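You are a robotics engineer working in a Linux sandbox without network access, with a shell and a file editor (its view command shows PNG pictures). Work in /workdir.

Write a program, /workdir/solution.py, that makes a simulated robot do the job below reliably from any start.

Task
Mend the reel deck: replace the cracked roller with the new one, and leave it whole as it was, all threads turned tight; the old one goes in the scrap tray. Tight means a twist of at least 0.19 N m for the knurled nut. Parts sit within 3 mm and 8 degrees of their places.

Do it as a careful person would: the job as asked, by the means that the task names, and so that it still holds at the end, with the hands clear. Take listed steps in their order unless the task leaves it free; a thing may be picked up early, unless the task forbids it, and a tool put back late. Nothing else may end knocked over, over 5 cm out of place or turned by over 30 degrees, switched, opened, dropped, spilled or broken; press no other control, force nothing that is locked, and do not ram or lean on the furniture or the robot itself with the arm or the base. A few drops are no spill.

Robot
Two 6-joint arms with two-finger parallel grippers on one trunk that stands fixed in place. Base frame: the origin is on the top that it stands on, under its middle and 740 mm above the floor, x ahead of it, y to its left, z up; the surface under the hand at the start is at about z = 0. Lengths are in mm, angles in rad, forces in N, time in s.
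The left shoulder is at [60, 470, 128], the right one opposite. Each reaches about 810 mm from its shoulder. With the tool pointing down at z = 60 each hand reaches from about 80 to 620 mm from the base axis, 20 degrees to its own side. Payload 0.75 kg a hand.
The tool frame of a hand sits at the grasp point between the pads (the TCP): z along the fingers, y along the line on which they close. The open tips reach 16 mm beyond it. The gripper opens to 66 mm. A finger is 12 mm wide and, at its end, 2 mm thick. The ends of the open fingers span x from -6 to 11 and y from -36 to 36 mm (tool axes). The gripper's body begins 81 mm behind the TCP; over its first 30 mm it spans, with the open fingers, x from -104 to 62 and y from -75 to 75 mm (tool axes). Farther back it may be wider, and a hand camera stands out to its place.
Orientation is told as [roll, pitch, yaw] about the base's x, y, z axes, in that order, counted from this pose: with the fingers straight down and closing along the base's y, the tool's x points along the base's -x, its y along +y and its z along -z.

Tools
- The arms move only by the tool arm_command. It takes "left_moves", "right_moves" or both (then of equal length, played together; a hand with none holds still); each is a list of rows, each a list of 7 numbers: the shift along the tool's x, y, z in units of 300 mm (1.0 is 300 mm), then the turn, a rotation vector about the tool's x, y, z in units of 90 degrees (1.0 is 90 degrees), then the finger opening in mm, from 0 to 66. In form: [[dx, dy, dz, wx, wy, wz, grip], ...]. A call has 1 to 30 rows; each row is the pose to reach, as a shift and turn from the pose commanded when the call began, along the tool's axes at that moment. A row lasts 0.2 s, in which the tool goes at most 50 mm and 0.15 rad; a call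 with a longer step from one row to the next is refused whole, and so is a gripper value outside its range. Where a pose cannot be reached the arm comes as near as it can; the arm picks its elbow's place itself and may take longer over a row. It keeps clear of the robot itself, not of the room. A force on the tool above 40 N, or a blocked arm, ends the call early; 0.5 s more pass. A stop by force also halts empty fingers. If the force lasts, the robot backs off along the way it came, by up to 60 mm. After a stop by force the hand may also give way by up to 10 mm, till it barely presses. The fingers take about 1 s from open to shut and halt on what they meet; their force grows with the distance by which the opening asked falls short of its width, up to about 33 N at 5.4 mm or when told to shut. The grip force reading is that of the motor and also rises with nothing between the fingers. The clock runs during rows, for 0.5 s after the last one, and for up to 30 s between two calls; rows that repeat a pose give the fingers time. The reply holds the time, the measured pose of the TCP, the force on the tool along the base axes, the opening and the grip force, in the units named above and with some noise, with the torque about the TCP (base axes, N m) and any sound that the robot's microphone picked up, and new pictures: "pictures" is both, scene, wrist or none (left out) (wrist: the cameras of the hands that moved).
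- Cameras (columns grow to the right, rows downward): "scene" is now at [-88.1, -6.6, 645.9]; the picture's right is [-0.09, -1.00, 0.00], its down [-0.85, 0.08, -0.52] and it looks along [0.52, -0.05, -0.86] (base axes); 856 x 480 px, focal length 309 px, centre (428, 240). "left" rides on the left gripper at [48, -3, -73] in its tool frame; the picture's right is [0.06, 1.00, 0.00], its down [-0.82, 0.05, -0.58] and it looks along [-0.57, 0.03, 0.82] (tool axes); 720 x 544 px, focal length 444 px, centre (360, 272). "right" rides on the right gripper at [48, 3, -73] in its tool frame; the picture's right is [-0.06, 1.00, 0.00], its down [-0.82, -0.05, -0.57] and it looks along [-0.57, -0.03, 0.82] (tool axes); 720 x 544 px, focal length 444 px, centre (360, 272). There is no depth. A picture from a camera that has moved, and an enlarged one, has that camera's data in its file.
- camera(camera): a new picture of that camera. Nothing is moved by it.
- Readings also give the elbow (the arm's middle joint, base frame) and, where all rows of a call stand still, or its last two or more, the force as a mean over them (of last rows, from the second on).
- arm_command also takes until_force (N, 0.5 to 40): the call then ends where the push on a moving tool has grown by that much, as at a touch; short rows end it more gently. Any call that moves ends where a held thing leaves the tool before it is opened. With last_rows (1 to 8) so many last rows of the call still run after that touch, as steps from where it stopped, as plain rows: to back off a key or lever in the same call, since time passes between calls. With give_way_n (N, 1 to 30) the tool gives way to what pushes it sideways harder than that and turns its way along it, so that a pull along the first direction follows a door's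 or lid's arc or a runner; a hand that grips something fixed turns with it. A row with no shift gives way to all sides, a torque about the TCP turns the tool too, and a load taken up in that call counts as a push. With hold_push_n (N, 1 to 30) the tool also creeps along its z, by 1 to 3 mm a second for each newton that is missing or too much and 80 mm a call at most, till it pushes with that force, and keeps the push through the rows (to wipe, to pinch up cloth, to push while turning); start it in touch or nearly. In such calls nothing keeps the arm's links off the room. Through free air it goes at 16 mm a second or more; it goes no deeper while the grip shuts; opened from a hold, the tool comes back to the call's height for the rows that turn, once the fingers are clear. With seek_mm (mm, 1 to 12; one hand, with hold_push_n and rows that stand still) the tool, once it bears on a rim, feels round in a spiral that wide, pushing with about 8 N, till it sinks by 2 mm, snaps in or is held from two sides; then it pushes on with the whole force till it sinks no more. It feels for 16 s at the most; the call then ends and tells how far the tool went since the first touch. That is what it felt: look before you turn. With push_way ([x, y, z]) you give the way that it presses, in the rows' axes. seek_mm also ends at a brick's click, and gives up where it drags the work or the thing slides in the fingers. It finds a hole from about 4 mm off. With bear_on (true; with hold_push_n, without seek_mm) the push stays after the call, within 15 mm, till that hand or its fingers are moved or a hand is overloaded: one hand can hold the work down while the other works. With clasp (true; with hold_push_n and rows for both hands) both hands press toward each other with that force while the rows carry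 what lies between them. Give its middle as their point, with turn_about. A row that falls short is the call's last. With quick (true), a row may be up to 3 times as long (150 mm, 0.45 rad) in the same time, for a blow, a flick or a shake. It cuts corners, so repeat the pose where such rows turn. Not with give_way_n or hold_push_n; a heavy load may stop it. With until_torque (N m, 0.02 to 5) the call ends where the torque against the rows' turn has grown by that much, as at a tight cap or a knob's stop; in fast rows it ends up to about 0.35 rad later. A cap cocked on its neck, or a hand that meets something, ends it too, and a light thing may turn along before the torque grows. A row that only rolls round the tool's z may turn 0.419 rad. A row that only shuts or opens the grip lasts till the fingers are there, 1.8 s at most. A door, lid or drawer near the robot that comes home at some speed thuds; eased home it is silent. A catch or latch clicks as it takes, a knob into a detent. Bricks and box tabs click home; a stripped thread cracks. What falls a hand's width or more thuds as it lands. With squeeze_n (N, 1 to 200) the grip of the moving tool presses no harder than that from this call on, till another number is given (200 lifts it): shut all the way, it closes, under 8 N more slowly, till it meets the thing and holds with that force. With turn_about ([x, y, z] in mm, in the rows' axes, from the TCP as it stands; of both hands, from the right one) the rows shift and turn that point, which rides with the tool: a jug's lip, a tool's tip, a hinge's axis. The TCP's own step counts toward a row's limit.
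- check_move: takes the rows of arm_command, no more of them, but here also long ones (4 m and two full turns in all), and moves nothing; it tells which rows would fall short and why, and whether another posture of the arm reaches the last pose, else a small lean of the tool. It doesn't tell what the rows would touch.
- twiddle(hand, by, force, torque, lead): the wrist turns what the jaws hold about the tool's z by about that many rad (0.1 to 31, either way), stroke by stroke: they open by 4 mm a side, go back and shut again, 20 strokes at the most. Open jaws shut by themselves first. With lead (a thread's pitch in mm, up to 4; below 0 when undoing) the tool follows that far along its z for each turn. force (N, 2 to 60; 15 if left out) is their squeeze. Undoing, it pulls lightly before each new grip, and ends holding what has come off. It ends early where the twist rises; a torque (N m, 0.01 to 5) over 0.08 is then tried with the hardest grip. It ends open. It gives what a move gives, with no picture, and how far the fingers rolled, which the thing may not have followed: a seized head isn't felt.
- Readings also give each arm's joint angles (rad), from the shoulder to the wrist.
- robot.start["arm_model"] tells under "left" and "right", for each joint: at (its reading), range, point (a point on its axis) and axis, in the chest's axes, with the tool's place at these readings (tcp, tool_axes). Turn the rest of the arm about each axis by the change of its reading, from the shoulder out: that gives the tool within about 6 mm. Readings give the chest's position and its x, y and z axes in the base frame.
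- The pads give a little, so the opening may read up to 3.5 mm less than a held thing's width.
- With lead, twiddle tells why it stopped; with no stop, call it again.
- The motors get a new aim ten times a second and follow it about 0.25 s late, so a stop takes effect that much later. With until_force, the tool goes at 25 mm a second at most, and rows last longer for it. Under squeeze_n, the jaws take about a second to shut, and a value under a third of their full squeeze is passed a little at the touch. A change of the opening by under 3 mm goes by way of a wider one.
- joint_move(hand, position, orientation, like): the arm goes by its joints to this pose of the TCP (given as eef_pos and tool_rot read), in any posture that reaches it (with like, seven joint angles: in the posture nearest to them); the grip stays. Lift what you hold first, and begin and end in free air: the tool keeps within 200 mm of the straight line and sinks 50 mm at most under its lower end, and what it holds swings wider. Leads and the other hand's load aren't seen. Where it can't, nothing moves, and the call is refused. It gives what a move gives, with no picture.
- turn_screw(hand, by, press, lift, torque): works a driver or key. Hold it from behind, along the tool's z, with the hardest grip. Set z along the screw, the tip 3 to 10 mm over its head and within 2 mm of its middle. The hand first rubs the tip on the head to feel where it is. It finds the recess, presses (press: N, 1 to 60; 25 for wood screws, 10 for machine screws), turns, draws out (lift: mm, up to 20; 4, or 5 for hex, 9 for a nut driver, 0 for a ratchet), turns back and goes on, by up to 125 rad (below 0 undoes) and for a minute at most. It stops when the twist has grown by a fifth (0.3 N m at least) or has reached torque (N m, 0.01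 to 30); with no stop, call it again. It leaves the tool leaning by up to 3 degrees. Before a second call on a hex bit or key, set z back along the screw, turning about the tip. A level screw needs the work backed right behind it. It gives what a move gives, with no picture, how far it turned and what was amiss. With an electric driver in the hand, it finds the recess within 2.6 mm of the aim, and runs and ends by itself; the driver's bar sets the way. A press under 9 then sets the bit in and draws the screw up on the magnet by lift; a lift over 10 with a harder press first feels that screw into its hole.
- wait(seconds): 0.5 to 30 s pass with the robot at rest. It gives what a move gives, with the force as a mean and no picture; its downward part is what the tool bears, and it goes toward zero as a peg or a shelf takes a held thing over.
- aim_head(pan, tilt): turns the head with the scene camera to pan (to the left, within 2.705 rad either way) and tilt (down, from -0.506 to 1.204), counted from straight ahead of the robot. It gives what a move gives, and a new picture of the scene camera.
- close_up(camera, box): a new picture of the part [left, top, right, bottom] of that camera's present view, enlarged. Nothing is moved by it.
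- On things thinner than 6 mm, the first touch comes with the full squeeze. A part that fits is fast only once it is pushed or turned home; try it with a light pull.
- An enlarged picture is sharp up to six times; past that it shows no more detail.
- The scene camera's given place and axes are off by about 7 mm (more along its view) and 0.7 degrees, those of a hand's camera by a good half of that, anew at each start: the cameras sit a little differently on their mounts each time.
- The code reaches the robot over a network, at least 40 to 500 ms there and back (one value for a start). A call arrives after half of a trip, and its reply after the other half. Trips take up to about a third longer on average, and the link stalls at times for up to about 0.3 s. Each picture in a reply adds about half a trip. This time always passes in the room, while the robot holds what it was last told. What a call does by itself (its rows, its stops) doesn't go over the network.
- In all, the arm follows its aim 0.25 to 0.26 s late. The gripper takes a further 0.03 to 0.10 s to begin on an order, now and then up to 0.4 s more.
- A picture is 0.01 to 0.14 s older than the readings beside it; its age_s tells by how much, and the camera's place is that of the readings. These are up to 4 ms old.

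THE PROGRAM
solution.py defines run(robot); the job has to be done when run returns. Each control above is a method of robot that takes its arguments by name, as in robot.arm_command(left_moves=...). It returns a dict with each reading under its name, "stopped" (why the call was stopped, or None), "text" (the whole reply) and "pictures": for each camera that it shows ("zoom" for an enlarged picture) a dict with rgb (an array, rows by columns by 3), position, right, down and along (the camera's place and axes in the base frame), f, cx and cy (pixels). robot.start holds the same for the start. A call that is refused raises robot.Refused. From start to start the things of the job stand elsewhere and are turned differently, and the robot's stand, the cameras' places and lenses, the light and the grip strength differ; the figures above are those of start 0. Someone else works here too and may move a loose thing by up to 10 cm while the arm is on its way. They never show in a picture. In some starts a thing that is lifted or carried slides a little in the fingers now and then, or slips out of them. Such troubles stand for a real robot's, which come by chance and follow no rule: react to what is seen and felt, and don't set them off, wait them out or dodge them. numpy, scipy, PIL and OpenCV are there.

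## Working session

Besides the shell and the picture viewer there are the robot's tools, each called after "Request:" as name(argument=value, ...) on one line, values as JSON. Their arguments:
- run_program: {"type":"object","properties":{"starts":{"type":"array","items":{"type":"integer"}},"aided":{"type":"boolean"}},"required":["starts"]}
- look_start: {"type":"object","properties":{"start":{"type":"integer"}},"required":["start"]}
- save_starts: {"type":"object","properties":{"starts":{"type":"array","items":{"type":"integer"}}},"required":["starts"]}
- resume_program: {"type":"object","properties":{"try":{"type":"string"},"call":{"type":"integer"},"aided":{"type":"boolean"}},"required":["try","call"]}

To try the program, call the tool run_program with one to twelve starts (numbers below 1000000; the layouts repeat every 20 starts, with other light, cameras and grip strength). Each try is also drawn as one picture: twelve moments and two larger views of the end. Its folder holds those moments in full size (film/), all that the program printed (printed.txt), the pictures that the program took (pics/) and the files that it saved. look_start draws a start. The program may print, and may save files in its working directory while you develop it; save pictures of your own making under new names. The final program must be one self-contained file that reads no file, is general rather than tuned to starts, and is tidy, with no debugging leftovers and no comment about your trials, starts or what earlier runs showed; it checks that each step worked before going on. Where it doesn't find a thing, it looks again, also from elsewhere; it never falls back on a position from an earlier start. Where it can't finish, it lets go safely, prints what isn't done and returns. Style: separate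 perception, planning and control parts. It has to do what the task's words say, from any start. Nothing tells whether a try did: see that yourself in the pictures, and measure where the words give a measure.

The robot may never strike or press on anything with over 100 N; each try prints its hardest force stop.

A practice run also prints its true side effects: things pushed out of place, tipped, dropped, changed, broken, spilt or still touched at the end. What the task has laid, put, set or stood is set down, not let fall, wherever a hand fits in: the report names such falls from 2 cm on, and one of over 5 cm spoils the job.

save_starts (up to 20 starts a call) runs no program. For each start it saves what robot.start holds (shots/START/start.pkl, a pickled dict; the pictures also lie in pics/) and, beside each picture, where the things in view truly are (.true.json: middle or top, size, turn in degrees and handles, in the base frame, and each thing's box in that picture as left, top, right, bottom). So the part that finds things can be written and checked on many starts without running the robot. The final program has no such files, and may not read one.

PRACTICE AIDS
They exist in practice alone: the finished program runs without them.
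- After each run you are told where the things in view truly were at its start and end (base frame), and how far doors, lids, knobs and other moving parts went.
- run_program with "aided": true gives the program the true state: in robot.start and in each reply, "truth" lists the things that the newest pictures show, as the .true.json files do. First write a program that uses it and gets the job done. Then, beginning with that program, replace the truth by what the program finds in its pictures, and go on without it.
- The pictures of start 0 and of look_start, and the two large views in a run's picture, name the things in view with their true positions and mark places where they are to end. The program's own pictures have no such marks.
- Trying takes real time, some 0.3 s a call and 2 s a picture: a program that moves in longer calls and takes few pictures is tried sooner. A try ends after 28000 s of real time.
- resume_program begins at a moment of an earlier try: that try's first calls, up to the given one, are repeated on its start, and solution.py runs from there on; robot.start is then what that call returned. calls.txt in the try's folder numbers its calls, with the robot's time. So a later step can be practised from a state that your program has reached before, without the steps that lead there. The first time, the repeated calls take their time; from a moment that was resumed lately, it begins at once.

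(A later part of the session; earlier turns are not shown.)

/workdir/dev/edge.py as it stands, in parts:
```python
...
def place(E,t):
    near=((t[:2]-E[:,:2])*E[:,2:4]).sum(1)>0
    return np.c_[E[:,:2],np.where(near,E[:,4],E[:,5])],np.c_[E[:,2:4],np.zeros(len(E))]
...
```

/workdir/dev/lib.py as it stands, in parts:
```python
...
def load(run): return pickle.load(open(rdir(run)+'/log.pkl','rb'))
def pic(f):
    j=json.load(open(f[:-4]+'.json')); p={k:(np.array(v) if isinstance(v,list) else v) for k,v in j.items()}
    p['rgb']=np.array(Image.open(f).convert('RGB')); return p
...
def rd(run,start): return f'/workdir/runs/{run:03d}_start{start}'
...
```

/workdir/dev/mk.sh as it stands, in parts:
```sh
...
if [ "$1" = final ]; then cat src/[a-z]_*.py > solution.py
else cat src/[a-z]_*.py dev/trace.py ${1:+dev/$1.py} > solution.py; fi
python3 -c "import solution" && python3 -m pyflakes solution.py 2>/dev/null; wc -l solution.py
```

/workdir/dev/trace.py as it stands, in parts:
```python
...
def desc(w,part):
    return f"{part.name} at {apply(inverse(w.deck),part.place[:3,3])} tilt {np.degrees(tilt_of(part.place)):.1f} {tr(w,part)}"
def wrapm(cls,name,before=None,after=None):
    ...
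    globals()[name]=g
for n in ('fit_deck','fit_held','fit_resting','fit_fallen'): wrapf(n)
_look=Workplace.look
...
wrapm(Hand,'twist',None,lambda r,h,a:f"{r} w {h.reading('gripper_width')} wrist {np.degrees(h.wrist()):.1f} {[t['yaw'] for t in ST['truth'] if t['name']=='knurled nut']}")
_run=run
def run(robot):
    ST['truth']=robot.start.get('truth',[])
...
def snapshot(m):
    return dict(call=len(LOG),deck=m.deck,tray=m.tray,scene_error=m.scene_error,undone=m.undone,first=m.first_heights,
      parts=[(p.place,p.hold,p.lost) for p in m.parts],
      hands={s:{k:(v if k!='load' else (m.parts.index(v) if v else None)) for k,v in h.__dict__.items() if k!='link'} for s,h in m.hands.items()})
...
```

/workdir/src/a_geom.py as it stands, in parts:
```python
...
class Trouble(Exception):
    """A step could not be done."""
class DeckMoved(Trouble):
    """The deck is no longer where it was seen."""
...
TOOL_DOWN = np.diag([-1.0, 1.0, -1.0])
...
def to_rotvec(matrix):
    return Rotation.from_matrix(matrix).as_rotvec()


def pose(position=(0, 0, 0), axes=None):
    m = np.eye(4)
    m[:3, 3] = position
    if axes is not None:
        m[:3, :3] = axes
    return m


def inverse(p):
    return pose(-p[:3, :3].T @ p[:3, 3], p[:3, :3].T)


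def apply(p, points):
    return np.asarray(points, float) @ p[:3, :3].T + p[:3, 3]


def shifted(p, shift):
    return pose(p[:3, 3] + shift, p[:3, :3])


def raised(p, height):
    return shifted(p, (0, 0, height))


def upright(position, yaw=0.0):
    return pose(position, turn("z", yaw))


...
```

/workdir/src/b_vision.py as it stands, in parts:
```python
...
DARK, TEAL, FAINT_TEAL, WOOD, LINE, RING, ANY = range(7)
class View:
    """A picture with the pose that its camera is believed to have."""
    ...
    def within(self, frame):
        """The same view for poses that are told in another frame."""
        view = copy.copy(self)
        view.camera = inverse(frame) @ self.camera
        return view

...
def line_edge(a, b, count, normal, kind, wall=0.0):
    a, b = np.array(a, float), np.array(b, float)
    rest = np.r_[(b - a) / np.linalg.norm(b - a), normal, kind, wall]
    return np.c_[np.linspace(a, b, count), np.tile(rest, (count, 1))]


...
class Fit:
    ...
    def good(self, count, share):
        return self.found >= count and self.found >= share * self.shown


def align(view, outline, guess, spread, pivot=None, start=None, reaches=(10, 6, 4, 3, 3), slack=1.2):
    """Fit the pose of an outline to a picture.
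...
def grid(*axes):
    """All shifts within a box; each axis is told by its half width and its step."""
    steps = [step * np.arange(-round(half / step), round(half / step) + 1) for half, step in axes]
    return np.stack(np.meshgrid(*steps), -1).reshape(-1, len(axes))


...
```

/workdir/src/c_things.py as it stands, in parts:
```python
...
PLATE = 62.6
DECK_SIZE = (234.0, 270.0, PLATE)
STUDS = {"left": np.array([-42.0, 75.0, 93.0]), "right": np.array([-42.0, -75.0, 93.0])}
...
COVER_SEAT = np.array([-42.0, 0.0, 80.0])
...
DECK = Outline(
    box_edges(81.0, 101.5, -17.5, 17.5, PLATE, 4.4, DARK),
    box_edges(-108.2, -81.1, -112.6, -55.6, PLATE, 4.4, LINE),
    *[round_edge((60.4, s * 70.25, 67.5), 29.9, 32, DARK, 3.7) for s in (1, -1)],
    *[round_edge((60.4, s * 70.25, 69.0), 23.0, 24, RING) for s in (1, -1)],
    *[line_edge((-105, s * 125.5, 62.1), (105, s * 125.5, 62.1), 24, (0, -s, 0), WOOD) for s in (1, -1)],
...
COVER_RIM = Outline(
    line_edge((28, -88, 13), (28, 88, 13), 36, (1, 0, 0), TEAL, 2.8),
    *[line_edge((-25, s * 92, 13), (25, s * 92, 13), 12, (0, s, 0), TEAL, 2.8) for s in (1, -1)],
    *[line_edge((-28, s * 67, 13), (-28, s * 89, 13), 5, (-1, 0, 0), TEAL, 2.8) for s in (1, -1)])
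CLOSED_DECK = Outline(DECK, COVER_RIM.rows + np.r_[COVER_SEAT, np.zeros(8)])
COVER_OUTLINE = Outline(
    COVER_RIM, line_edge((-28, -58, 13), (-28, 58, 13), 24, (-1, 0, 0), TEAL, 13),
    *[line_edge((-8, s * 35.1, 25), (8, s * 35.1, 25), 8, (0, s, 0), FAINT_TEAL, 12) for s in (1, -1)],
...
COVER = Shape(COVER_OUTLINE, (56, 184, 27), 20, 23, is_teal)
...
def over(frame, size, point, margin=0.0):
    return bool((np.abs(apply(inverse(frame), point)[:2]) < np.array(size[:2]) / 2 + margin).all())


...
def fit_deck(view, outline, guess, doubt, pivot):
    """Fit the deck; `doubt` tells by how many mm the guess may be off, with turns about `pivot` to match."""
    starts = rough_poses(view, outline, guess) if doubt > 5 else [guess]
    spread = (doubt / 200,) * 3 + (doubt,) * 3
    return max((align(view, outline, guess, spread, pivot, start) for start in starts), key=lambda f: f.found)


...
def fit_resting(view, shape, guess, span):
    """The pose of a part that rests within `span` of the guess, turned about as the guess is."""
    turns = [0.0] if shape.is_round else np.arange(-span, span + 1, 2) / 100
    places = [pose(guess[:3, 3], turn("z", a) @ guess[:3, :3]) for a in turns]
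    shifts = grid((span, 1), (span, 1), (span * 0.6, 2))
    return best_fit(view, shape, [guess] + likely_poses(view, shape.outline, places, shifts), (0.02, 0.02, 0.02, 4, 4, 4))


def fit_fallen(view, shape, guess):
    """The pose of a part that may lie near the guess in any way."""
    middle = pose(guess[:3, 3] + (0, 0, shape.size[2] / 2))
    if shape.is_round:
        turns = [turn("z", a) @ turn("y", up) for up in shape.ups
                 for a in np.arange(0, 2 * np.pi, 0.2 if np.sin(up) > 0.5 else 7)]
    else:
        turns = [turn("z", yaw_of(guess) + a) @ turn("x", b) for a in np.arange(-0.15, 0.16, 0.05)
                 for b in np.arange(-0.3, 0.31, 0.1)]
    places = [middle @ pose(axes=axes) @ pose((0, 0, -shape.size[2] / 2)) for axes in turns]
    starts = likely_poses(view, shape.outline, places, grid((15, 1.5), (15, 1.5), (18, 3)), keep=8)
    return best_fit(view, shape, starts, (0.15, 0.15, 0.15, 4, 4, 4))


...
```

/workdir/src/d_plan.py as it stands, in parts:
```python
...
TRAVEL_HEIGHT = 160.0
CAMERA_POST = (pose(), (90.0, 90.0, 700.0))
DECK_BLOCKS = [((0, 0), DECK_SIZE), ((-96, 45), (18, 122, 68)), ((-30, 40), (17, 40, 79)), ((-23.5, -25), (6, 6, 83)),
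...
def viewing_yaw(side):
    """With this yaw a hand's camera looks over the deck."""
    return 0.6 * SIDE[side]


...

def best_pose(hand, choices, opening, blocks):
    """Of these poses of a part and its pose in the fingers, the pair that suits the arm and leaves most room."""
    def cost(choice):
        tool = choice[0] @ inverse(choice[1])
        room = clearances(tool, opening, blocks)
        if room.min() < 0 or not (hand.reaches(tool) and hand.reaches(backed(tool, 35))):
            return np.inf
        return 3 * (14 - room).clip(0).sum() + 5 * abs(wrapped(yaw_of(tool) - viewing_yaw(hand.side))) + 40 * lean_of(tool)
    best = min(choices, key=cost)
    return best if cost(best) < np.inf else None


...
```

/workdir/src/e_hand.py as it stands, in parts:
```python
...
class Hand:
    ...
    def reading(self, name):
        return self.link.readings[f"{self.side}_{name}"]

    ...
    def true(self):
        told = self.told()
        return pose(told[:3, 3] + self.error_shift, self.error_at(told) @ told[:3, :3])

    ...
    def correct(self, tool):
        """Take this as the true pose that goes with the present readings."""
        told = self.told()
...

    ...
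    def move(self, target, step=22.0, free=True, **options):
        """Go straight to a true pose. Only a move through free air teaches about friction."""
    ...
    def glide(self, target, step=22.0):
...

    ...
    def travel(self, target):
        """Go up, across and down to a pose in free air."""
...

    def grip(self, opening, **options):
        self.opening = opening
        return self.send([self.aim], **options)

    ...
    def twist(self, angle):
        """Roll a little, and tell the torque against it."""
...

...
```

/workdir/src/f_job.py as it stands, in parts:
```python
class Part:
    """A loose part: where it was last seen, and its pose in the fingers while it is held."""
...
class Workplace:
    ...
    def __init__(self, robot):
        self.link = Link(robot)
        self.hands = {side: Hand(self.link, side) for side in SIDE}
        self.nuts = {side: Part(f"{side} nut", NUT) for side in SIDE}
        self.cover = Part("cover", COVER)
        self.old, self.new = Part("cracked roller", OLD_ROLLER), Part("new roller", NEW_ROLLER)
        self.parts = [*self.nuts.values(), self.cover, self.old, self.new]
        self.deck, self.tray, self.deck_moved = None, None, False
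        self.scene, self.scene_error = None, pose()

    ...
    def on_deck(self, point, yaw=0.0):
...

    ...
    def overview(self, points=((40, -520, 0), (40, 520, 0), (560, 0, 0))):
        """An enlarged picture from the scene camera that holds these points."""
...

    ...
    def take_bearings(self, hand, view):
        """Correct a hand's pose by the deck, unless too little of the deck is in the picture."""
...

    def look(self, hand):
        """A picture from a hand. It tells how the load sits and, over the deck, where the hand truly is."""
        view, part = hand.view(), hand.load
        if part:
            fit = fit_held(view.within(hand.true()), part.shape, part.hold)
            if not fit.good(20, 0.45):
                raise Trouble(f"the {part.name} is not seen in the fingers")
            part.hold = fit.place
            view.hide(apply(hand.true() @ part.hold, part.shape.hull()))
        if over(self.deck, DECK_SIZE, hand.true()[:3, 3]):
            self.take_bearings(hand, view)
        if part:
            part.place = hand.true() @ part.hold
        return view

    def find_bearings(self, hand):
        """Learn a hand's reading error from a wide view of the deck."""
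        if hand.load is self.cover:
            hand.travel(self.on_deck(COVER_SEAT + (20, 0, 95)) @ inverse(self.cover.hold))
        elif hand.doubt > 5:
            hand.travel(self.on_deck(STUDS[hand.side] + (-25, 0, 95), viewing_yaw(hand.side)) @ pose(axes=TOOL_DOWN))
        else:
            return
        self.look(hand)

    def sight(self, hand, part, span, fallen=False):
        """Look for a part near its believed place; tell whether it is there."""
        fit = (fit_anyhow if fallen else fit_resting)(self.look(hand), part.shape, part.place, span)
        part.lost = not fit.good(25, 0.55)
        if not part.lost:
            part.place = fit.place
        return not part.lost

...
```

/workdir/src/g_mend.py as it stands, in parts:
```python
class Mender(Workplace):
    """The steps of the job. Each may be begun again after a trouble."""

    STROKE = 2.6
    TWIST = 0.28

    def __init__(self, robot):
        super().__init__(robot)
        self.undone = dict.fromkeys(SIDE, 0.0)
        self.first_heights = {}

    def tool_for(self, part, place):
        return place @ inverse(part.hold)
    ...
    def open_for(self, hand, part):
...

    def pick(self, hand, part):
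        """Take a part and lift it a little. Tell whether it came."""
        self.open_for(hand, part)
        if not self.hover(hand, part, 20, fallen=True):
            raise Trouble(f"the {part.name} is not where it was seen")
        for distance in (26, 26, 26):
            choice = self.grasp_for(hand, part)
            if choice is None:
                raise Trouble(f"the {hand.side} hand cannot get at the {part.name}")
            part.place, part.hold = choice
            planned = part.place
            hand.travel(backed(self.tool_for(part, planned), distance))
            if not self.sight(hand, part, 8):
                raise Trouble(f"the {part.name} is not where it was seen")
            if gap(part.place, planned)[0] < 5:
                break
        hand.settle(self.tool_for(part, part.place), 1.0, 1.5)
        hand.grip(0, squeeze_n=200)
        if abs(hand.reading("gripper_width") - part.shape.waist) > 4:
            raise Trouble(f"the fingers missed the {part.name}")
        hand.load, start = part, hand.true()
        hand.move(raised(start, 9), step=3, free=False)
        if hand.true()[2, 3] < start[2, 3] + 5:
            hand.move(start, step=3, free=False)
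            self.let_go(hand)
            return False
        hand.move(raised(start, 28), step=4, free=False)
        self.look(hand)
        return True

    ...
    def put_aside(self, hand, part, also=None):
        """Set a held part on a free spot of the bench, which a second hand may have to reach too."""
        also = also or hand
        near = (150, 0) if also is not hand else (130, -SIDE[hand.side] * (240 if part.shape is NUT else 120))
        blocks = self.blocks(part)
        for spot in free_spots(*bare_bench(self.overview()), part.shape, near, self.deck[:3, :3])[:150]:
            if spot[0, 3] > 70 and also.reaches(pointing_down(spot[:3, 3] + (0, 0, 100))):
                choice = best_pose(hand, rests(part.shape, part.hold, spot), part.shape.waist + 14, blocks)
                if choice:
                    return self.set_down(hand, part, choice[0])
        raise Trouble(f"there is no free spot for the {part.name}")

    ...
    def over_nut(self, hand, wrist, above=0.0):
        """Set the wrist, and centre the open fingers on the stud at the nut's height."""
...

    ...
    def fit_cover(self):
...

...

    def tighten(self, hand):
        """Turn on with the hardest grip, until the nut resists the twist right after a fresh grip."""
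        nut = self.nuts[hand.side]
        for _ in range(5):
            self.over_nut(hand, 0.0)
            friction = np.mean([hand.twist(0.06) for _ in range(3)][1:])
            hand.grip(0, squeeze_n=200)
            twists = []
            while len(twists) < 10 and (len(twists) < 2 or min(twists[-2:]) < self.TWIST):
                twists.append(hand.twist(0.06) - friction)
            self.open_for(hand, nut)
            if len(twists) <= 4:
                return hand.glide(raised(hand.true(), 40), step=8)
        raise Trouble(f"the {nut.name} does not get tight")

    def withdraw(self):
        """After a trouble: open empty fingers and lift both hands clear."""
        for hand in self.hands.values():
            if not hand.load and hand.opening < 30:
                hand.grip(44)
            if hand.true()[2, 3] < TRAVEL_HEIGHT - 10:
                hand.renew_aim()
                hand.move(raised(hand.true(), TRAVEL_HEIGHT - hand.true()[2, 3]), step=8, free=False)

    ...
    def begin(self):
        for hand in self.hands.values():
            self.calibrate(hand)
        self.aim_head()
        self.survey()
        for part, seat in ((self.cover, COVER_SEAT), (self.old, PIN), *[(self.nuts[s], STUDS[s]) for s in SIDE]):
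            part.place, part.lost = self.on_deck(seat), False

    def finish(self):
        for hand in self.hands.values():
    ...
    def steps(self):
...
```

```bash
cd /workdir && cat > /tmp/s.py <<'E'
exec(open('/workdir/dev/lib.py').read())
L=pickle.load(open(rd(11,1)+'/log.pkl','rb'))
for n,name,kw,r in L[306:340]:
    if name=='camera': print(n,name); continue
    rows=kw.get('right_moves')
    print(n,name,len(rows or []),np.array(rows[-1][:3])*300 if rows else '',r['right_eef_pos'],r['right_ft_force'],np.round(r['right_joint angles'],3).tolist())
E
python3 /tmp/s.py;  awk '/does not get to its place/{f=1} f' runs/011_start1/printed.txt | cut -c1-270 | head -14; grep -n "cracked" runs/011_start1/printed.txt | cut -c1-250 | head -20
```

```text
307 arm_command 6 [  7.34   0.4  -98.27] [367.8, -181.6, 158.6] [-0.3, -0.2, -7.5] [0.764, 0.279, 0.0, 1.433, -0.023, 1.506, -0.377]
308 arm_command 11 [-138.75   98.48    5.77] [335.8, -13.5, 161.5] [-10.0, -18.7, -6.8] [1.035, 0.831, 0.0, 0.492, -0.019, 1.916, 0.384]
309 arm_command 2 [-0.52 -3.46  1.88] [335.1, -15.9, 138.2] [10.1, 17.0, 0.6] [1.033, 0.806, 0.0, 0.618, -0.017, 1.834, 0.389]
310 arm_command 2 [-0.71 -1.82 -3.47] [337.1, -16.7, 139.6] [1.7, 5.0, -4.4] [1.03, 0.805, 0.0, 0.616, -0.019, 1.836, 0.386]
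311 arm_command 2 [ 0.13 -0.12 -2.46] [337.6, -16.1, 145.5] [13.5, 21.9, 4.7] [1.03, 0.791, 0.0, 0.62, -0.021, 1.827, 0.377]
312 camera
313 arm_command 3 [ 1.9   3.62 25.2 ] [335.8, -18.5, 120.4] [12.9, 21.0, 2.9] [1.037, 0.705, 0.0, 0.859, -0.037, 1.632, 0.396]
314 camera
315 arm_command 2 [-2.52 -0.43 25.11] [335.9, -19.6, 112.6] [-9.6, -16.2, -3.1] [1.031, 0.728, 0.0, 0.845, -0.026, 1.648, 0.391]
316 arm_command 2 [1.12 3.3  1.87] [334.7, -18.2, 109.9] [-11.2, -19.7, -5.0] [1.035, 0.738, 0.0, 0.836, -0.026, 1.653, 0.393]
317 arm_command 2 [-1.73 -2.33 -1.19] [335.8, -17.0, 111.5] [-11.9, -19.2, -5.0] [1.033, 0.745, 0.0, 0.817, -0.026, 1.663, 0.396]
318 arm_command 2 [  2.64  -1.59 -16.79] [336.8, -16.7, 110.6] [12.6, 22.9, 3.1] [1.031, 0.744, 0.0, 0.826, -0.024, 1.653, 0.396]
319 arm_command 2 [-1.67 -0.7  -8.19] [338.0, -16.5, 117.1] [2.6, 6.1, -3.9] [1.031, 0.744, 0.0, 0.799, -0.03, 1.672, 0.394]
320 arm_command 7 [ -1.38  -0.38 -20.06] [338.8, -16.0, 158.5] [-12.6, -20.3, -8.6] [1.031, 0.777, 0.0, 0.602, -0.031, 1.836, 0.391]
321 arm_command 2 [ 6.49  0.5  -8.2 ] [336.3, -18.8, 148.6] [15.5, 24.9, 5.2] [1.033, 0.757, 0.0, 0.67, -0.03, 1.799, 0.391]
322 camera
323 arm_command 3 [-1.44  1.29 27.93] [335.3, -17.8, 120.5] [13.7, 21.6, 3.0] [1.04, 0.71, 0.0, 0.85, -0.044, 1.639, 0.401]
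324 camera
325 arm_command 2 [-3.41  0.66 28.35] [334.2, -15.4, 111.3] [-11.0, -18.7, -4.3] [1.035, 0.744, 0.0, 0.82, -0.019, 1.658, 0.396]
326 arm_command 2 [  3.84  -4.67 -19.  ] [337.0, -18.4, 111.6] [4.3, 9.8, -2.3] [1.03, 0.744, 0.0, 0.82, -0.023, 1.665, 0.391]
327 arm_command 2 [-0.12  4.01  0.03] [336.6, -17.9, 112.6] [-2.5, -5.3, -6.7] [1.03, 0.744, 0.0, 0.817, -0.023, 1.667, 0.387]
328 arm_command 2 [-0.13  0.07  0.84] [336.6, -17.8, 112.9] [5.7, 8.3, -1.2] [1.03, 0.744, 0.0, 0.817, -0.023, 1.665, 0.387]
329 arm_command 2 [-0.08  0.06  1.05] [336.8, -17.0, 111.4] [12.2, 20.6, 3.2] [1.031, 0.742, 0.0, 0.826, -0.023, 1.653, 0.394]
330 camera
331 arm_command 2 [ 2.05  0.45 -1.59] [335.4, -18.8, 110.7] [13.2, 21.5, 3.0] [1.04, 0.703, 0.0, 0.895, -0.044, 1.597, 0.4]
332 arm_command 2 [-2.75  1.26 -8.63] [335.3, -17.9, 114.7] [0.8, -1.1, -7.8] [1.04, 0.698, 0.0, 0.892, -0.045, 1.599, 0.4]
333 arm_command 2 [ 0.73  0.96 25.36] [335.0, -15.4, 113.6] [-9.0, -16.0, -3.1] [1.044, 0.712, 0.0, 0.869, -0.045, 1.611, 0.4]
334 arm_command 2 [  1.6   -5.14 -17.81] [335.5, -15.9, 113.2] [11.9, 22.2, 2.9] [1.04, 0.712, 0.0, 0.871, -0.042, 1.607, 0.396]
335 arm_command 2 [ 1.08 -0.74  0.41] [334.4, -18.8, 112.1] [11.7, 22.4, 2.8] [1.04, 0.698, 0.0, 0.899, -0.042, 1.597, 0.398]
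336 camera
337 arm_command 2 [-4.1   1.5  18.58] [336.8, -18.1, 111.5] [-12.2, -19.1, -5.5] [1.033, 0.735, 0.0, 0.834, -0.03, 1.649, 0.389]
338 arm_command 2 [0.07 0.51 0.18] [336.9, -18.0, 111.6] [-11.8, -17.7, -5.0] [1.031, 0.737, 0.0, 0.834, -0.03, 1.649, 0.389]
339 arm_command 2 [0.16 0.47 0.26] [336.7, -17.5, 111.1] [-11.5, -19.5, -5.5] [1.031, 0.75, 0.0, 0.812, -0.028, 1.67, 0.389]
340 arm_command 2 [  3.75  -1.71 -17.39] [336.1, -18.4, 108.7] [9.8, 17.0, 0.3] [1.03, 0.747, 0.0, 0.826, -0.023, 1.66, 0.393]
the right hand does not get to its place; trying again
[320 t478] take right new roller
[320 t478] insert right new roller
[322 t480]  look pic46 tcp [-41.75 -25.95 149.03] Fz 5.2 deck 100/100 d[ 0.04 0.08 -0.31] 0.04deg held 56/77 [ 0.01 0. 23.74] [-1.5 -0.5] w28.5 new roller at [-41.72 -26.17 125.29] tilt 1.8 | T [328.0, -7.0, 135.0] err [ 0.5 1. -0.7] yaw -149.0 tilt 1
[324 t482]  look pic47 tcp [-42.98 -25.1 121.46] Fz 3.0 deck 87/90 d[-0.23 -0.14 0.52] 0.09deg held 58/77 [ 0.03 -0.02 23.35] [0.3 0. ] w28.5 new roller at [-42.33 -24.97 98.12] tilt 2.0 | T [327.0, -5.0, 107.0] err [ 0.4 -0.1 0.1] yaw -149.0 tilt 1
[330 t488]  look pic48 tcp [-40.83 -24.32 111.55] Fz 3.2 deck 78/80 d[ 0.65 -0.04 -0.81] 0.15deg held 56/77 [ 0.06 0.02 23.7 ] [-1.6 -0.5] w28.5 new roller at [-40.97 -24.31 87.84] tilt 1.9 | T [329.0, -5.0, 97.0] err [ 0.3 0.8 -0.2] yaw -149.0 tilt 1
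[336 t494]  look pic49 tcp [-43.73 -26.09 113.22] Fz 2.8 deck 84/86 d[-0.51 0.05 0.97] 0.04deg held 57/77 [ 0.03 0.01 23.34] [ 0.4 -0.1] w28.5 new roller at [-43.09 -25.82 89.89] tilt 2.1 | T [326.0, -6.0, 99.0] err [ 0.6 0. -0.1] yaw -149.0 tilt 1
[343 t502]  look pic50 tcp [-41.78 -25.06 100.72] Fz 6.0 deck 79/81 d[ 0.26 -0.08 -0.6 ] 0.10deg held 57/77 [ 0.03 0. 23.34] [0.4 0.1] w28.5 new roller at [-41.69 -25.12 77.39] tilt 0.7 | T [328.0, -5.0, 87.0] err [ 0.2 -0.1 -0.6] yaw -148.0 tilt 0
[344 t505]  let_go right
[347 t508]   look pic51 tcp [-39.65 -25.34 122.25] Fz -6.1 deck 106/108 d[ 0.03 -0.3 -0.58] 0.13deg
[347 t508]  sight -> True 82/103 new roller at [-41.83 -25.28 66.14] tilt 0.6 | T [328.0, -6.0, 75.0] err [0.1 0.7 0.1] yaw -149.0 tilt 0
[347 t508] snapshot 6
Done: fit the new roller.
[347 t508] take left cover
78:[234 t362] take left cracked roller
79:[234 t362]  pick left cracked roller
81:[243 t374]   sight -> True 80/102 cracked roller at [-41.67 -25.02 66.03] tilt 0.4 | T [328.0, -5.0, 75.0] err [ 0.3 -0. 0. ] yaw -90.0 tilt 0
83:[247 t379]   sight -> True 75/102 cracked roller at [-41.74 -25.57 66.2 ] tilt 0.3 | T [328.0, -5.0, 75.0] err [ 0.2 -0.6 0.2] yaw -90.0 tilt 0
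85:the cracked roller does not come away; trying again
86:[255 t390] take left cracked roller
87:[255 t390]  pick left cracked roller
89:[258 t394]   sight -> True 81/102 cracked roller at [-41.65 -24.98 65.93] tilt 0.4 | T [328.0, -5.0, 75.0] err [ 0.3 -0. -0.1] yaw -91.0 tilt 0
91:[262 t399]   sight -> True 74/102 cracked roller at [-41.79 -25.2 66.33] tilt 0.3 | T [328.0, -5.0, 75.0] err [ 0.2 -0.2 0.3] yaw -91.0 tilt 0
92:[269 t407]   look pic33 tcp [-42.74 -24.13 117.63] Fz -7.2 deck 45/49 d[-0.11 0.03 -0.21] 0.08deg held 54/77 [-0.04 -0. 22.26] [-2.2 -0.5] w28.5 cracked roller at [-42.63 -23.97 95.37] tilt 2.2 | T [327.0, -4.0, 104.0] err [ 0.7 -0.1 0.4] yaw -91.
94:[273 t415] set_down cracked roller [411.86 356.28 4. ] yaw -0.60
95:[278 t420]  look pic35 tcp [ 39.06 347.25 42.33] Fz 1.0 held 52/76 [ 0.3 0.03 20.18] [ 0.8 -0.2] w28.5 cracked roller at [ 39.36 346.83 22.15] tilt 3.1 | T [413.0, 365.0, 30.0] err [-4. 2.2 1.1] yaw -123.0 tilt 2
98:[284 t428]  sight -> True 68/102 69/102 (1.7s) cracked roller at [ 39.53 346.41 3.42] tilt 0.8 | T [412.0, 364.0, 13.0] err [-2.5 2.5 -0.6] yaw -123.0 tilt 0
100:Done: put the cracked roller in the scrap tray.
```

```bash
cd /workdir && python3 - <<'E'
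p='src/c_things.py'; s=open(p).read()
s=s.replace('''    *[line_edge((-25, s * 92, 13), (25, s * 92, 13), 12, (0, s, 0), TEAL, 2.8) for s in (1, -1)],
    *[line_edge((-28, s * 67, 13), (-28, s * 89, 13), 5, (-1, 0, 0), TEAL, 2.8) for s in (1, -1)])''',
'''    *[line_edge((-25, s * 92, 13), (25, s * 92, 13), 16, (0, s, 0), TEAL, 3) for s in (1, -1)],
    *[line_edge((-28, s * 67, 13), (-28, s * 89, 13), 8, (-1, 0, 0), TEAL, 3) for s in (1, -1)])''')
s=s.replace("36, (1, 0, 0), TEAL, 2.8)","36, (1, 0, 0), TEAL, 3)").replace("24, (-1, 0, 0), TEAL, 13)","24, (-1, 0, 0), TEAL, 11.6)")
s=s.replace('''def fit_fallen(view''','''def fit_cover(view, guess):
    """The pose of the cover's rim, exact enough to find the studs. The view is in the deck's frame."""
    start = fit_resting(view, COVER, guess, 10).place
    return align(view, COVER_RIM, guess, (0.03, 0.004, 0.1, 9, 9, 9), apply(guess, (0, 0, 13)), start, (6, 4, 3, 3))


def fit_fallen(view''')
open(p,'w').write(s)

p='src/d_plan.py'; s=open(p).read()
s=s.replace("CAMERA_POST = (pose(), (90.0, 90.0, 700.0))","CAMERA_POST = (pose(), (70.0, 70.0, 700.0))")
s=s.replace("def best_pose(hand, choices, opening, blocks):","def best_pose(hand, choices, opening, blocks, margin=0.0):")
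s=s.replace("if room.min() < 0 or not (","if room[0] < 0 or room[1:].min() < margin or not (")
open(p,'w').write(s)

p='src/f_job.py'; s=open(p).read()
s=s.replace("self.scene, self.scene_error = None, pose()","self.scene, self.scene_error, self.cover_range = None, pose(), 1.0")
s=s.replace('''    def look(self, hand):''','''    def watch_cover(self, guess):
        """The pose of the cover over the deck, from the scene camera. The cover hides the deck from the hand's own."""
        view = self.overview(apply(self.deck, grid((1, 1), (1, 1), (0, 1)) * (100, 115, 0) + (0, 0, PLATE)))
        deck = fit_deck(view, DECK, self.deck, 4.0, self.deck[:3, 3])
        if not deck.good(100, 0.4):
            raise DeckMoved("the scene camera does not show the deck where it was")
        view = view.within(deck.place)
        fit = fit_cover(view, inverse(self.deck) @ guess)
        if not fit.good(35, 0.4):
            raise Trouble("the scene camera does not show the cover")
        ray = fit.place[:3, 3] - view.camera[:3, 3]
        return self.deck @ shifted(fit.place, (self.cover_range - 1) * ray)

    def gauge_cover(self):
        """The cover on its seat tells how far off its range comes out in this light."""
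        eye = (self.scene_error @ self.scene.told)[2, 3]
        self.cover_range *= (eye - COVER_SEAT[2]) / (eye - self.watch_cover(self.on_deck(COVER_SEAT))[2, 3])

    def look(self, hand):''')
s=s.replace('''        if over(self.deck, DECK_SIZE, hand.true()[:3, 3]):
            self.take_bearings(hand, view)
''','''        if part is self.cover and over(self.deck, DECK_SIZE, hand.true()[:3, 3]):
            hand.correct(self.watch_cover(hand.true() @ part.hold) @ inverse(part.hold))
        elif over(self.deck, DECK_SIZE, hand.true()[:3, 3]):
            self.take_bearings(hand, view)
''')
a=s.index('        if hand.load is self.cover:\n            hand.travel'); b=s.index('    def sight(self')
s=s[:a]+'''        if hand.doubt > 5:
            hand.travel(self.on_deck(STUDS[hand.side] + (-25, 0, 95), viewing_yaw(hand.side)) @ pose(axes=TOOL_DOWN))
            self.look(hand)

'''+s[b:]
open(p,'w').write(s)

p='src/g_mend.py'; s=open(p).read()
s=s.replace('''        hand.move(raised(start, 9), step=3, free=False)
        if hand.true()[2, 3] < start[2, 3] + 5:
            hand.move(start, step=3, free=False)''','''        if not hand.pull():
            hand.move(start, step=3, free=False)''')
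s=s.replace("part.shape.waist + 14, blocks)\n                if choice","part.shape.waist + 14, blocks, margin=20)\n                if choice")
s=s.replace('''            part.place, part.lost = self.on_deck(seat), False
''','''            part.place, part.lost = self.on_deck(seat), False
        self.gauge_cover()
''')
a=s.index('    def tighten(self'); b=s.index('    def withdraw(self')
s=s[:a]+'''    def tighten(self, hand):
        """Turn on with the hardest grip, until the nut resists the twist from the start of a fresh grip."""
        nut, free = self.nuts[hand.side], []
        for attempt in range(6):
            self.over_nut(hand, 0.0, -1.0)
            free += [hand.twist(0.06) for _ in range(4)][1:]
            hand.grip(0, squeeze_n=200)
            twists = [hand.twist(0.06) for _ in range(5)]
            while len(twists) < 12 and np.mean(twists[-4:]) - np.mean(free) < self.TWIST:
                twists.append(hand.twist(0.06))
            self.open_for(hand, nut)
            if attempt and np.mean(twists[1:5]) - np.mean(free) > self.TWIST - 0.01 * attempt:
                return hand.glide(raised(hand.true(), 40), step=8)
        raise Trouble(f"the {nut.name} does not get tight")

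'''+s[b:]
s=s.replace("TWIST = 0.28","TWIST = 0.245")
open(p,'w').write(s)

p='src/e_hand.py'; s=open(p).read()
s=s.replace('''    def grip(self, opening''','''    def pull(self):
        """Rise in small steps. Tell whether the load comes along, or holds the hand back."""
        start = self.true()
        for height in (8, 12, 16, 20):
            self.move(raised(start, height), step=3, free=False)
            if self.true()[2, 3] > start[2, 3] + 6.5:
                return True
            if self.reading("ft_force")[2] < -18:
                break
        return False

    def grip(self, opening''')
open(p,'w').write(s)

p='dev/trace.py'; s=open(p).read()
s=s.replace("for n in ('fit_deck','fit_held','fit_resting','fit_fallen')","for n in ('fit_deck','fit_held','fit_resting','fit_fallen','fit_cover')")
s=s.replace("scene_error=m.scene_error,","scene_error=m.scene_error,cover_range=m.cover_range,")
s=s.replace("_run=run\n","""def _wc(r,s,g):
    c=Part('cover',COVER); c.place=r; d=inverse(s.deck)@r
    return f"deck {ST['fit_deck']} cover {ST['fit_cover']} range {s.cover_range:.4f} d {(r-g)[:3,3]} rot {np.degrees(to_rotvec(d[:3,:3]))} {desc(s,c)}"
wrapm(Workplace,'watch_cover',None,_wc)
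wrapm(Hand,'pull',None,lambda r,h:f"{r} Fz {h.reading('ft_force')[2]}")
_run=run
""")
open(p,'w').write(s)
E
cat > /tmp/s.py <<'E'
exec(open('/workdir/dev/lib.py').read())
import time
w=View(pic(rd(12,1)+'/pics/449_zoom.png'))
deck=upright((370,10,0))
f=fit_deck(w,DECK,deck,4,deck[:3,3]); v=w.within(f.place); print(f.found,f.shown)
for d in ((0,0,0),(4,-3,2),(-7,6,-3)):
    t=time.time(); c=fit_cover(v,pose(COVER_SEAT+(0,0,17)+d)); print(c.found,c.shown,c.place[:3,3],np.degrees(to_rotvec(c.place[:3,:3])),time.time()-t)
print(grid((1, 1), (1, 1), (0, 1)).shape)
E
python3 /tmp/s.py; dev/mk.sh
```

```text
233 272
72 84 [-45.11   1.    97.58] [-0.27 -0.15  1.7 ] 0.6360125541687012
72 84 [-45.12   1.    97.59] [-0.27 -0.15  1.7 ] 0.5424962043762207
72 84 [-45.12   1.    97.59] [-0.27 -0.15  1.7 ] 0.5925352573394775
(9, 3)
1517 solution.py
```

Request:
run_program(starts=[1,2,3,4,5,6,7,8,9,10,11,12], aided=true)

```text
start 1: the program ran to its end; ended at 365 s after 233 calls; force stops 0; side effects: none; picture: runs/013_start1/film.png
truly, at the start (base frame, mm): new roller middle [362.0, -173.0, 20.0], turned -120.0 degrees; head cover middle [328.0, 20.0, 94.0], turned -90.0 degrees; knurled nut middle [328.0, 95.0, 104.0], turned -90.0 degrees; knurled nut middle [328.0, -55.0, 104.0], turned -90.0 degrees; scrap tray inside top [405.0, 362.0, 4.0], turned -100.0 degrees; portable reel deck middle [370.0, 20.0, 52.0], turned -90.0 degrees; spares board middle [359.0, -292.0, 6.0], turned -82.0 degrees; scrap tray middle [405.0, 362.0, 15.0], turned -100.0 degrees; reel deck leaflet middle [645.0, 98.0, 133.0], turned -88.0 degrees
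truly, at the end (base frame, mm): new roller middle [362.0, -173.0, 20.0], turned -120.0 degrees; head cover middle [152.0, 112.0, 14.0], turned -87.0 degrees; knurled nut middle [125.0, 251.0, 12.0], turned 126.0 degrees; knurled nut middle [124.0, -229.0, 12.0], turned 121.0 degrees; cracked roller middle [328.0, -5.0, 75.0], turned -90.0 degrees; scrap tray inside top [405.0, 362.0, 4.0], turned -100.0 degrees; spares board middle [359.0, -292.0, 6.0], turned -82.0 degrees; portable reel deck middle [370.0, 20.0, 52.0], turned -90.0 degrees; film viewer plug middle [197.0, -635.0, 215.0], turned 90.0 degrees; film viewer cord middle [214.0, -702.0, 134.0]; film viewer take-up reel middle [312.0, -729.0, 260.0], turned to 0.0 degrees (shut 0.0, open 360.0); scrap tray middle [405.0, 362.0, 15.0], turned -100.0 degrees
truly, parts that move: film viewer take-up reel turns from 0 (shut) to 360 (open) degrees: 0 at the start, 0 to 0 on the way, 0 at the end
T [124.0, -229.0, 12.0] err [ 7.3 -3.2 0.2] yaw 121.0 tilt 0
[197 t310] snapshot 3
Done: take off the right nut.
[197 t310] take left cover
[199 t316]  pick left cover
[206 t326]    look pic24 tcp [-39.78 0.13 166.45] Fz 4.3 deck 101/111 d[0.98 0.12 0.26] 0.98deg
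[206 t326]   sight -> True 63/78 (4.2s) cover at [-42. -1.16 80. ] tilt 0.8 | T [328.0, 20.0, 94.0] err [-0. -1.4 -0.5] yaw -90.0 tilt 0
[211 t335]    look pic25 tcp [-42.04 -0.26 136.16] Fz -7.6 deck 65/83 d[-0.17 1.13 -0.09] 0.35deg
[211 t335]   sight -> True 56/70 cover at [-42.02 0.13 80.2 ] tilt 0.1 | T [328.0, 20.0, 94.0] err [-0. 0.1 -0.3] yaw -90.0 tilt 0
[218 t343]   pull -> True Fz -9.5
[221 t345]   watch_cover -> deck 233/272 cover 65/84 range 1.0025 d [ 0.6 -0.02 -0.42] rot [ 0.23 -0.33 -0.06] cover at [-40.93 -0.65 109.31] tilt 0.4 | T [329.0, 19.0, 123.0] err [-0. 0.3 -0.2] yaw -90.0 tilt 0
[221 t345]   look pic27 tcp [-40.99 -0.26 145.44] Fz -8.6 deck 233/272 d[ 0.45 0.09 -0.42] 0.29deg held 46/58 [ 0.09 -0.36 36.13] [-1. 0.4] w23.2 cover at [-40.93 -0.65 109.31] tilt 0.4 | T [329.0, 19.0, 123.0] err [-0. 0.3 -0.2] yaw -90.0 tilt 0
[221 t345] put_aside left cover
[222 t345]  set_down cover [152. 100. 0.] yaw -0.01
[226 t353]   look pic29 tcp [-219.33 87.96 54.04] Fz 4.0 held 46/59 [-0.02 -0.28 36.37] [-1. 0.4] w23.2 cover at [-219.49 87.13 17.68] tilt 0.3 | T [150.0, 111.0, 30.0] err [ 0.6 -3.8 1.2] yaw -88.0 tilt 0
[228 t356]   let_go left
[231 t360]    look pic30 tcp [-215.94 89.09 76.94] Fz -7.3
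[231 t360]   sight -> True 71/77 cover at [-216.8 88.8 0.34] tilt 0.3 | T [152.0, 112.0, 14.0] err [ 1.3 -3.2 -0.2] yaw -87.0 tilt 0
[231 t360] snapshot 4
Done: take off the cover.
[231 t360] take left cracked roller
[231 t360]  pick left cracked roller
the cracked roller is not where it was seen; trying again
[233 t364] take left cracked roller
[233 t364]  pick left cracked roller
the cracked roller is not where it was seen; trying again
[233 t364] take left cracked roller
[233 t364]  pick left cracked roller
the cracked roller is not where it was seen; trying again
[233 t364] take left cracked roller
[233 t364]  pick left cracked roller
the cracked roller is not where it was seen; trying again
[233 t364] take left cracked roller
[233 t364]  pick left cracked roller
Stopped: the cracked roller is not where it was seen. Not done: put the cracked roller in the scrap tray, fit the new roller, fit the cover, fit and tighten the right nut, fit and tighten the left nut, bring the hands clear.

start 2: the program ran to its end; ended at 832 s after 581 calls; force stops 0; side effects: none; picture: runs/013_start2/film.png
truly, at the start (base frame, mm): new roller middle [327.0, -354.0, 20.0], turned 65.0 degrees; head cover middle [328.0, -30.0, 94.0], turned -90.0 degrees; knurled nut middle [328.0, 45.0, 104.0], turned -90.0 degrees; knurled nut middle [328.0, -105.0, 104.0], turned -90.0 degrees; scrap tray inside top [461.0, 312.0, 4.0], turned -80.0 degrees; portable reel deck middle [370.0, -30.0, 52.0], turned -90.0 degrees; spares board middle [360.0, -335.0, 6.0], turned -95.0 degrees; scrap tray middle [461.0, 312.0, 15.0], turned -80.0 degrees; reel deck leaflet middle [677.0, -19.0, 133.0], turned -88.0 degrees
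truly, at the end (base frame, mm): new roller middle [328.0, -55.0, 75.0], turned 61.0 degrees; head cover middle [328.0, -29.0, 93.0], turned -90.0 degrees; knurled nut middle [328.0, 45.0, 104.0], turned 50.0 degrees; knurled nut middle [328.0, -105.0, 104.0], turned 102.0 degrees; cracked roller middle [467.0, 321.0, 13.0], turned 22.0 degrees; scrap tray inside top [461.0, 311.0, 4.0], turned -80.0 degrees; spares board middle [360.0, -335.0, 6.0], turned -95.0 degrees; scrap tray middle [461.0, 311.0, 15.0], turned -80.0 degrees; portable reel deck middle [370.0, -30.0, 52.0], turned -90.0 degrees; film viewer cord middle [214.0, -752.0, 134.0]
 130.88] Fz 1.8 deck 140/154 d[-0.07 -0.11 -0.32] 0.11deg
[515 t735] sight -> True 60/78 left nut at [-42.26 74.86 98.21] tilt 0.6 | T [328.0, 45.0, 108.0] err [-0.2 -0.2 1.7] yaw -54.0 tilt 0
[521 t747] stroke -> True wrist 2.60 Mz 0.05 w 24.8 tcp [ 0.58 -1.06 31.68] [([328.0, 45.0, 107.0], 10.0)]
[527 t759] stroke -> True wrist 2.60 Mz 0.13 w 25.2 tcp [-0.42 0.24 25.28] [([328.0, 45.0, 106.0], 74.0)]
[533 t771] stroke -> True wrist 2.60 Mz 0.12 w 25.2 tcp [-0.62 0.14 27.38] [([328.0, 45.0, 106.0], 138.0)]
[537 t775]  look pic92 tcp [-42.17 75.11 129.27] Fz -5.1 deck 138/154 d[0.05 0.17 0.08] 0.05deg
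[537 t775] sight -> True 59/78 left nut at [-42.09 74.86 95.53] tilt 0.6 | T [328.0, 45.0, 106.0] err [-0.1 -0.3 1. ] yaw 138.0 tilt 0
[542 t785] stroke -> True wrist 2.60 Mz 0.02 w 25.2 tcp [-0.27 0.01 24.97] [([328.0, 45.0, 105.0], -159.0)]
[547 t794]  >> arm_command stopped in row 9 (left hand): the torque grew by the amount asked; the commanded pose is now the measured one
[548 t795] stroke -> False wrist 0.69 Mz -0.17 w 25.5 tcp [ 0.23 0.51 24.97] [([328.0, 45.0, 104.0], 55.0)]
[552 t798]  look pic93 tcp [-42.18 75.74 127.8 ] Fz -4.9 deck 136/151 d[-0.11 0.03 -0.07] 0.04deg
[552 t798] sight -> True 59/78 left nut at [-42.29 74.81 94.46] tilt 0.5 | T [328.0, 45.0, 104.0] err [-0.2 -0.3 2. ] yaw 55.0 tilt 0
[552 t798] tighten left
[555 t802]  twist -> 0.08 w 39.2 wrist 3.0 [55.0, 102.0]
[556 t803]  twist -> 0.02 w 39.2 wrist 6.4 [55.0, 102.0]
[557 t804]  twist -> 0.02 w 39.2 wrist 10.2 [55.0, 102.0]
[558 t805]  twist -> 0.03 w 39.2 wrist 13.2 [55.0, 102.0]
[560 t807]  twist -> 0.18 w 24.4 wrist 16.0 [55.0, 102.0]
[561 t808]  twist -> 0.28 w 24.8 wrist 19.3 [55.0, 102.0]
[562 t809]  twist -> 0.33 w 24.8 wrist 22.3 [54.0, 102.0]
[563 t810]  twist -> 0.3 w 24.8 wrist 25.8 [53.0, 102.0]
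[564 t811]  twist -> 0.38 w 24.8 wrist 29.2 [52.0, 102.0]
[568 t815]  twist -> 0.0 w 38.9 wrist 3.5 [51.0, 102.0]
[569 t816]  twist -> 0.01 w 38.9 wrist 6.8 [51.0, 102.0]
[570 t817]  twist -> 0.07 w 38.9 wrist 10.6 [51.0, 102.0]
[571 t818]  twist -> 0.03 w 38.9 wrist 14.1 [51.0, 102.0]
[573 t820]  twist -> 0.3 w 24.8 wrist 16.0 [51.0, 102.0]
[574 t821]  twist -> 0.26 w 24.8 wrist 19.7 [51.0, 102.0]
[575 t822]  twist -> 0.26 w 24.8 wrist 23.4 [51.0, 102.0]
[576 t823]  twist -> 0.31 w 24.8 wrist 26.7 [50.0, 102.0]
[577 t824]  twist -> 0.33 w 24.8 wrist 29.8 [50.0, 102.0]
[579 t827] snapshot 9
Done: fit and tighten the left nut.
[581 t832] snapshot 10
Done: bring the hands clear.

start 3: the program ran to its end; ended at 351 s after 213 calls; force stops 0; side effects: none; picture: runs/013_start3/film.png
truly, at the start (base frame, mm): new roller middle [231.0, -276.0, 20.0], turned -26.0 degrees; head cover middle [328.0, 20.0, 94.0], turned -90.0 degrees; knurled nut middle [328.0, 95.0, 104.0], turned -90.0 degrees; knurled nut middle [328.0, -55.0, 104.0], turned -90.0 degrees; scrap tray inside top [437.0, 302.0, 4.0], turned -76.0 degrees; portable reel deck middle [370.0, 20.0, 52.0], turned -90.0 degrees; spares board middle [328.0, -284.0, 6.0], turned -86.0 degrees; scrap tray middle [437.0, 302.0, 15.0], turned -76.0 degrees; reel deck leaflet middle [662.0, -12.0, 133.0], turned -95.0 degrees
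truly, at the end (base frame, mm): new roller middle [231.0, -276.0, 20.0], turned -26.0 degrees; head cover middle [176.0, 118.0, 14.0], turned -91.0 degrees; knurled nut middle [126.0, 240.0, 12.0], turned 113.0 degrees; knurled nut middle [156.0, -42.0, 12.0], turned -2.0 degrees; cracked roller middle [328.0, -5.0, 75.0], turned -90.0 degrees; scrap tray inside top [437.0, 302.0, 4.0], turned -76.0 degrees; spares board middle [328.0, -284.0, 6.0], turned -86.0 degrees; portable reel deck middle [370.0, 20.0, 52.0], turned -90.0 degrees; film viewer plug middle [197.0, -635.0, 215.0], turned 90.0 degrees; scrap tray middle [437.0, 302.0, 15.0], turned -76.0 degrees; film viewer cord middle [214.0, -702.0, 134.0]; film viewer take-up reel middle [312.0, -729.0, 260.0], turned to 0.0 degrees (shut 0.0, open 360.0)
truly, parts that move: film viewer take-up reel turns from 0 (shut) to 360 (open) degrees: 0 at the start, 0 to 0 on the way, 0 at the end
180
the right hand cannot get at the right nut; trying again
[186 t309] snapshot 3
Done: take off the right nut.
[186 t309] take left cover
[188 t314]  pick left cover
[193 t321]    look pic26 tcp [-42.5 -0.78 167.12] Fz 5.4 deck 89/99 d[-0.99 -0.17 -0.37] 0.39deg
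[193 t321]   sight -> True 71/78 (3.7s) cover at [-41.95 -0.5 79.85] tilt 0.3 | T [328.0, 20.0, 94.0] err [-0. -0.5 -0.7] yaw -90.0 tilt 0
[195 t327]    look pic27 tcp [-41.75 -0.27 137.75] Fz 4.5 deck 62/78 d[ 0.15 0.81 -0.18] 0.16deg
[195 t327]   sight -> True 64/77 cover at [-42.04 0.1 80.19] tilt 0.2 | T [328.0, 20.0, 94.0] err [-0.1 0.1 -0.3] yaw -90.0 tilt 0
[198 t331]   pull -> True Fz -6.7
[201 t333]   watch_cover -> deck 232/272 cover 65/84 range 1.0017 d [ 0.53 0.21 -0.8 ] rot [ 0.06 -0.54 0.58] cover at [-37.17 1.26 108.09] tilt 0.5 | T [332.0, 21.0, 122.0] err [ 0.7 0.2 -0.4] yaw -89.0 tilt 0
[201 t333]   look pic29 tcp [-37.4 1.7 139.25] Fz -6.7 deck 232/272 d[ 0.46 0.35 -0.8 ] 0.35deg held 46/56 [-0.39 -0.02 31.16] [-0.1 -0.1] w23.0 cover at [-37.17 1.26 108.09] tilt 0.5 | T [332.0, 21.0, 122.0] err [ 0.7 0.2 -0.4] yaw -89.0 tilt 0
[201 t333] put_aside left cover
[202 t333]  set_down cover [176. 116. 0.] yaw -0.00
[206 t339]   look pic31 tcp [-191.3 98.72 49.55] Fz 4.4 held 45/56 [-0.35 0.05 30.99] [-0.3 0.3] w23.0 cover at [-191.21 98.29 18.56] tilt 0.2 | T [177.0, 117.0, 33.0] err [ 1.8 1.3 -0.9] yaw -90.0 tilt 1
[208 t342]   let_go left
[211 t346]    look pic32 tcp [-193.9 99.32 69.45] Fz -8.1
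[211 t346]   sight -> True 68/72 cover at [-192.74 99.74 -1.02] tilt 0.4 | T [176.0, 118.0, 14.0] err [ 1.2 1.7 -1.5] yaw -91.0 tilt 0
[211 t346] snapshot 4
Done: take off the cover.
[211 t346] take left cracked roller
[211 t346]  pick left cracked roller
the cracked roller is not where it was seen; trying again
[213 t351] take left cracked roller
[213 t351]  pick left cracked roller
the cracked roller is not where it was seen; trying again
[213 t351] take left cracked roller
[213 t351]  pick left cracked roller
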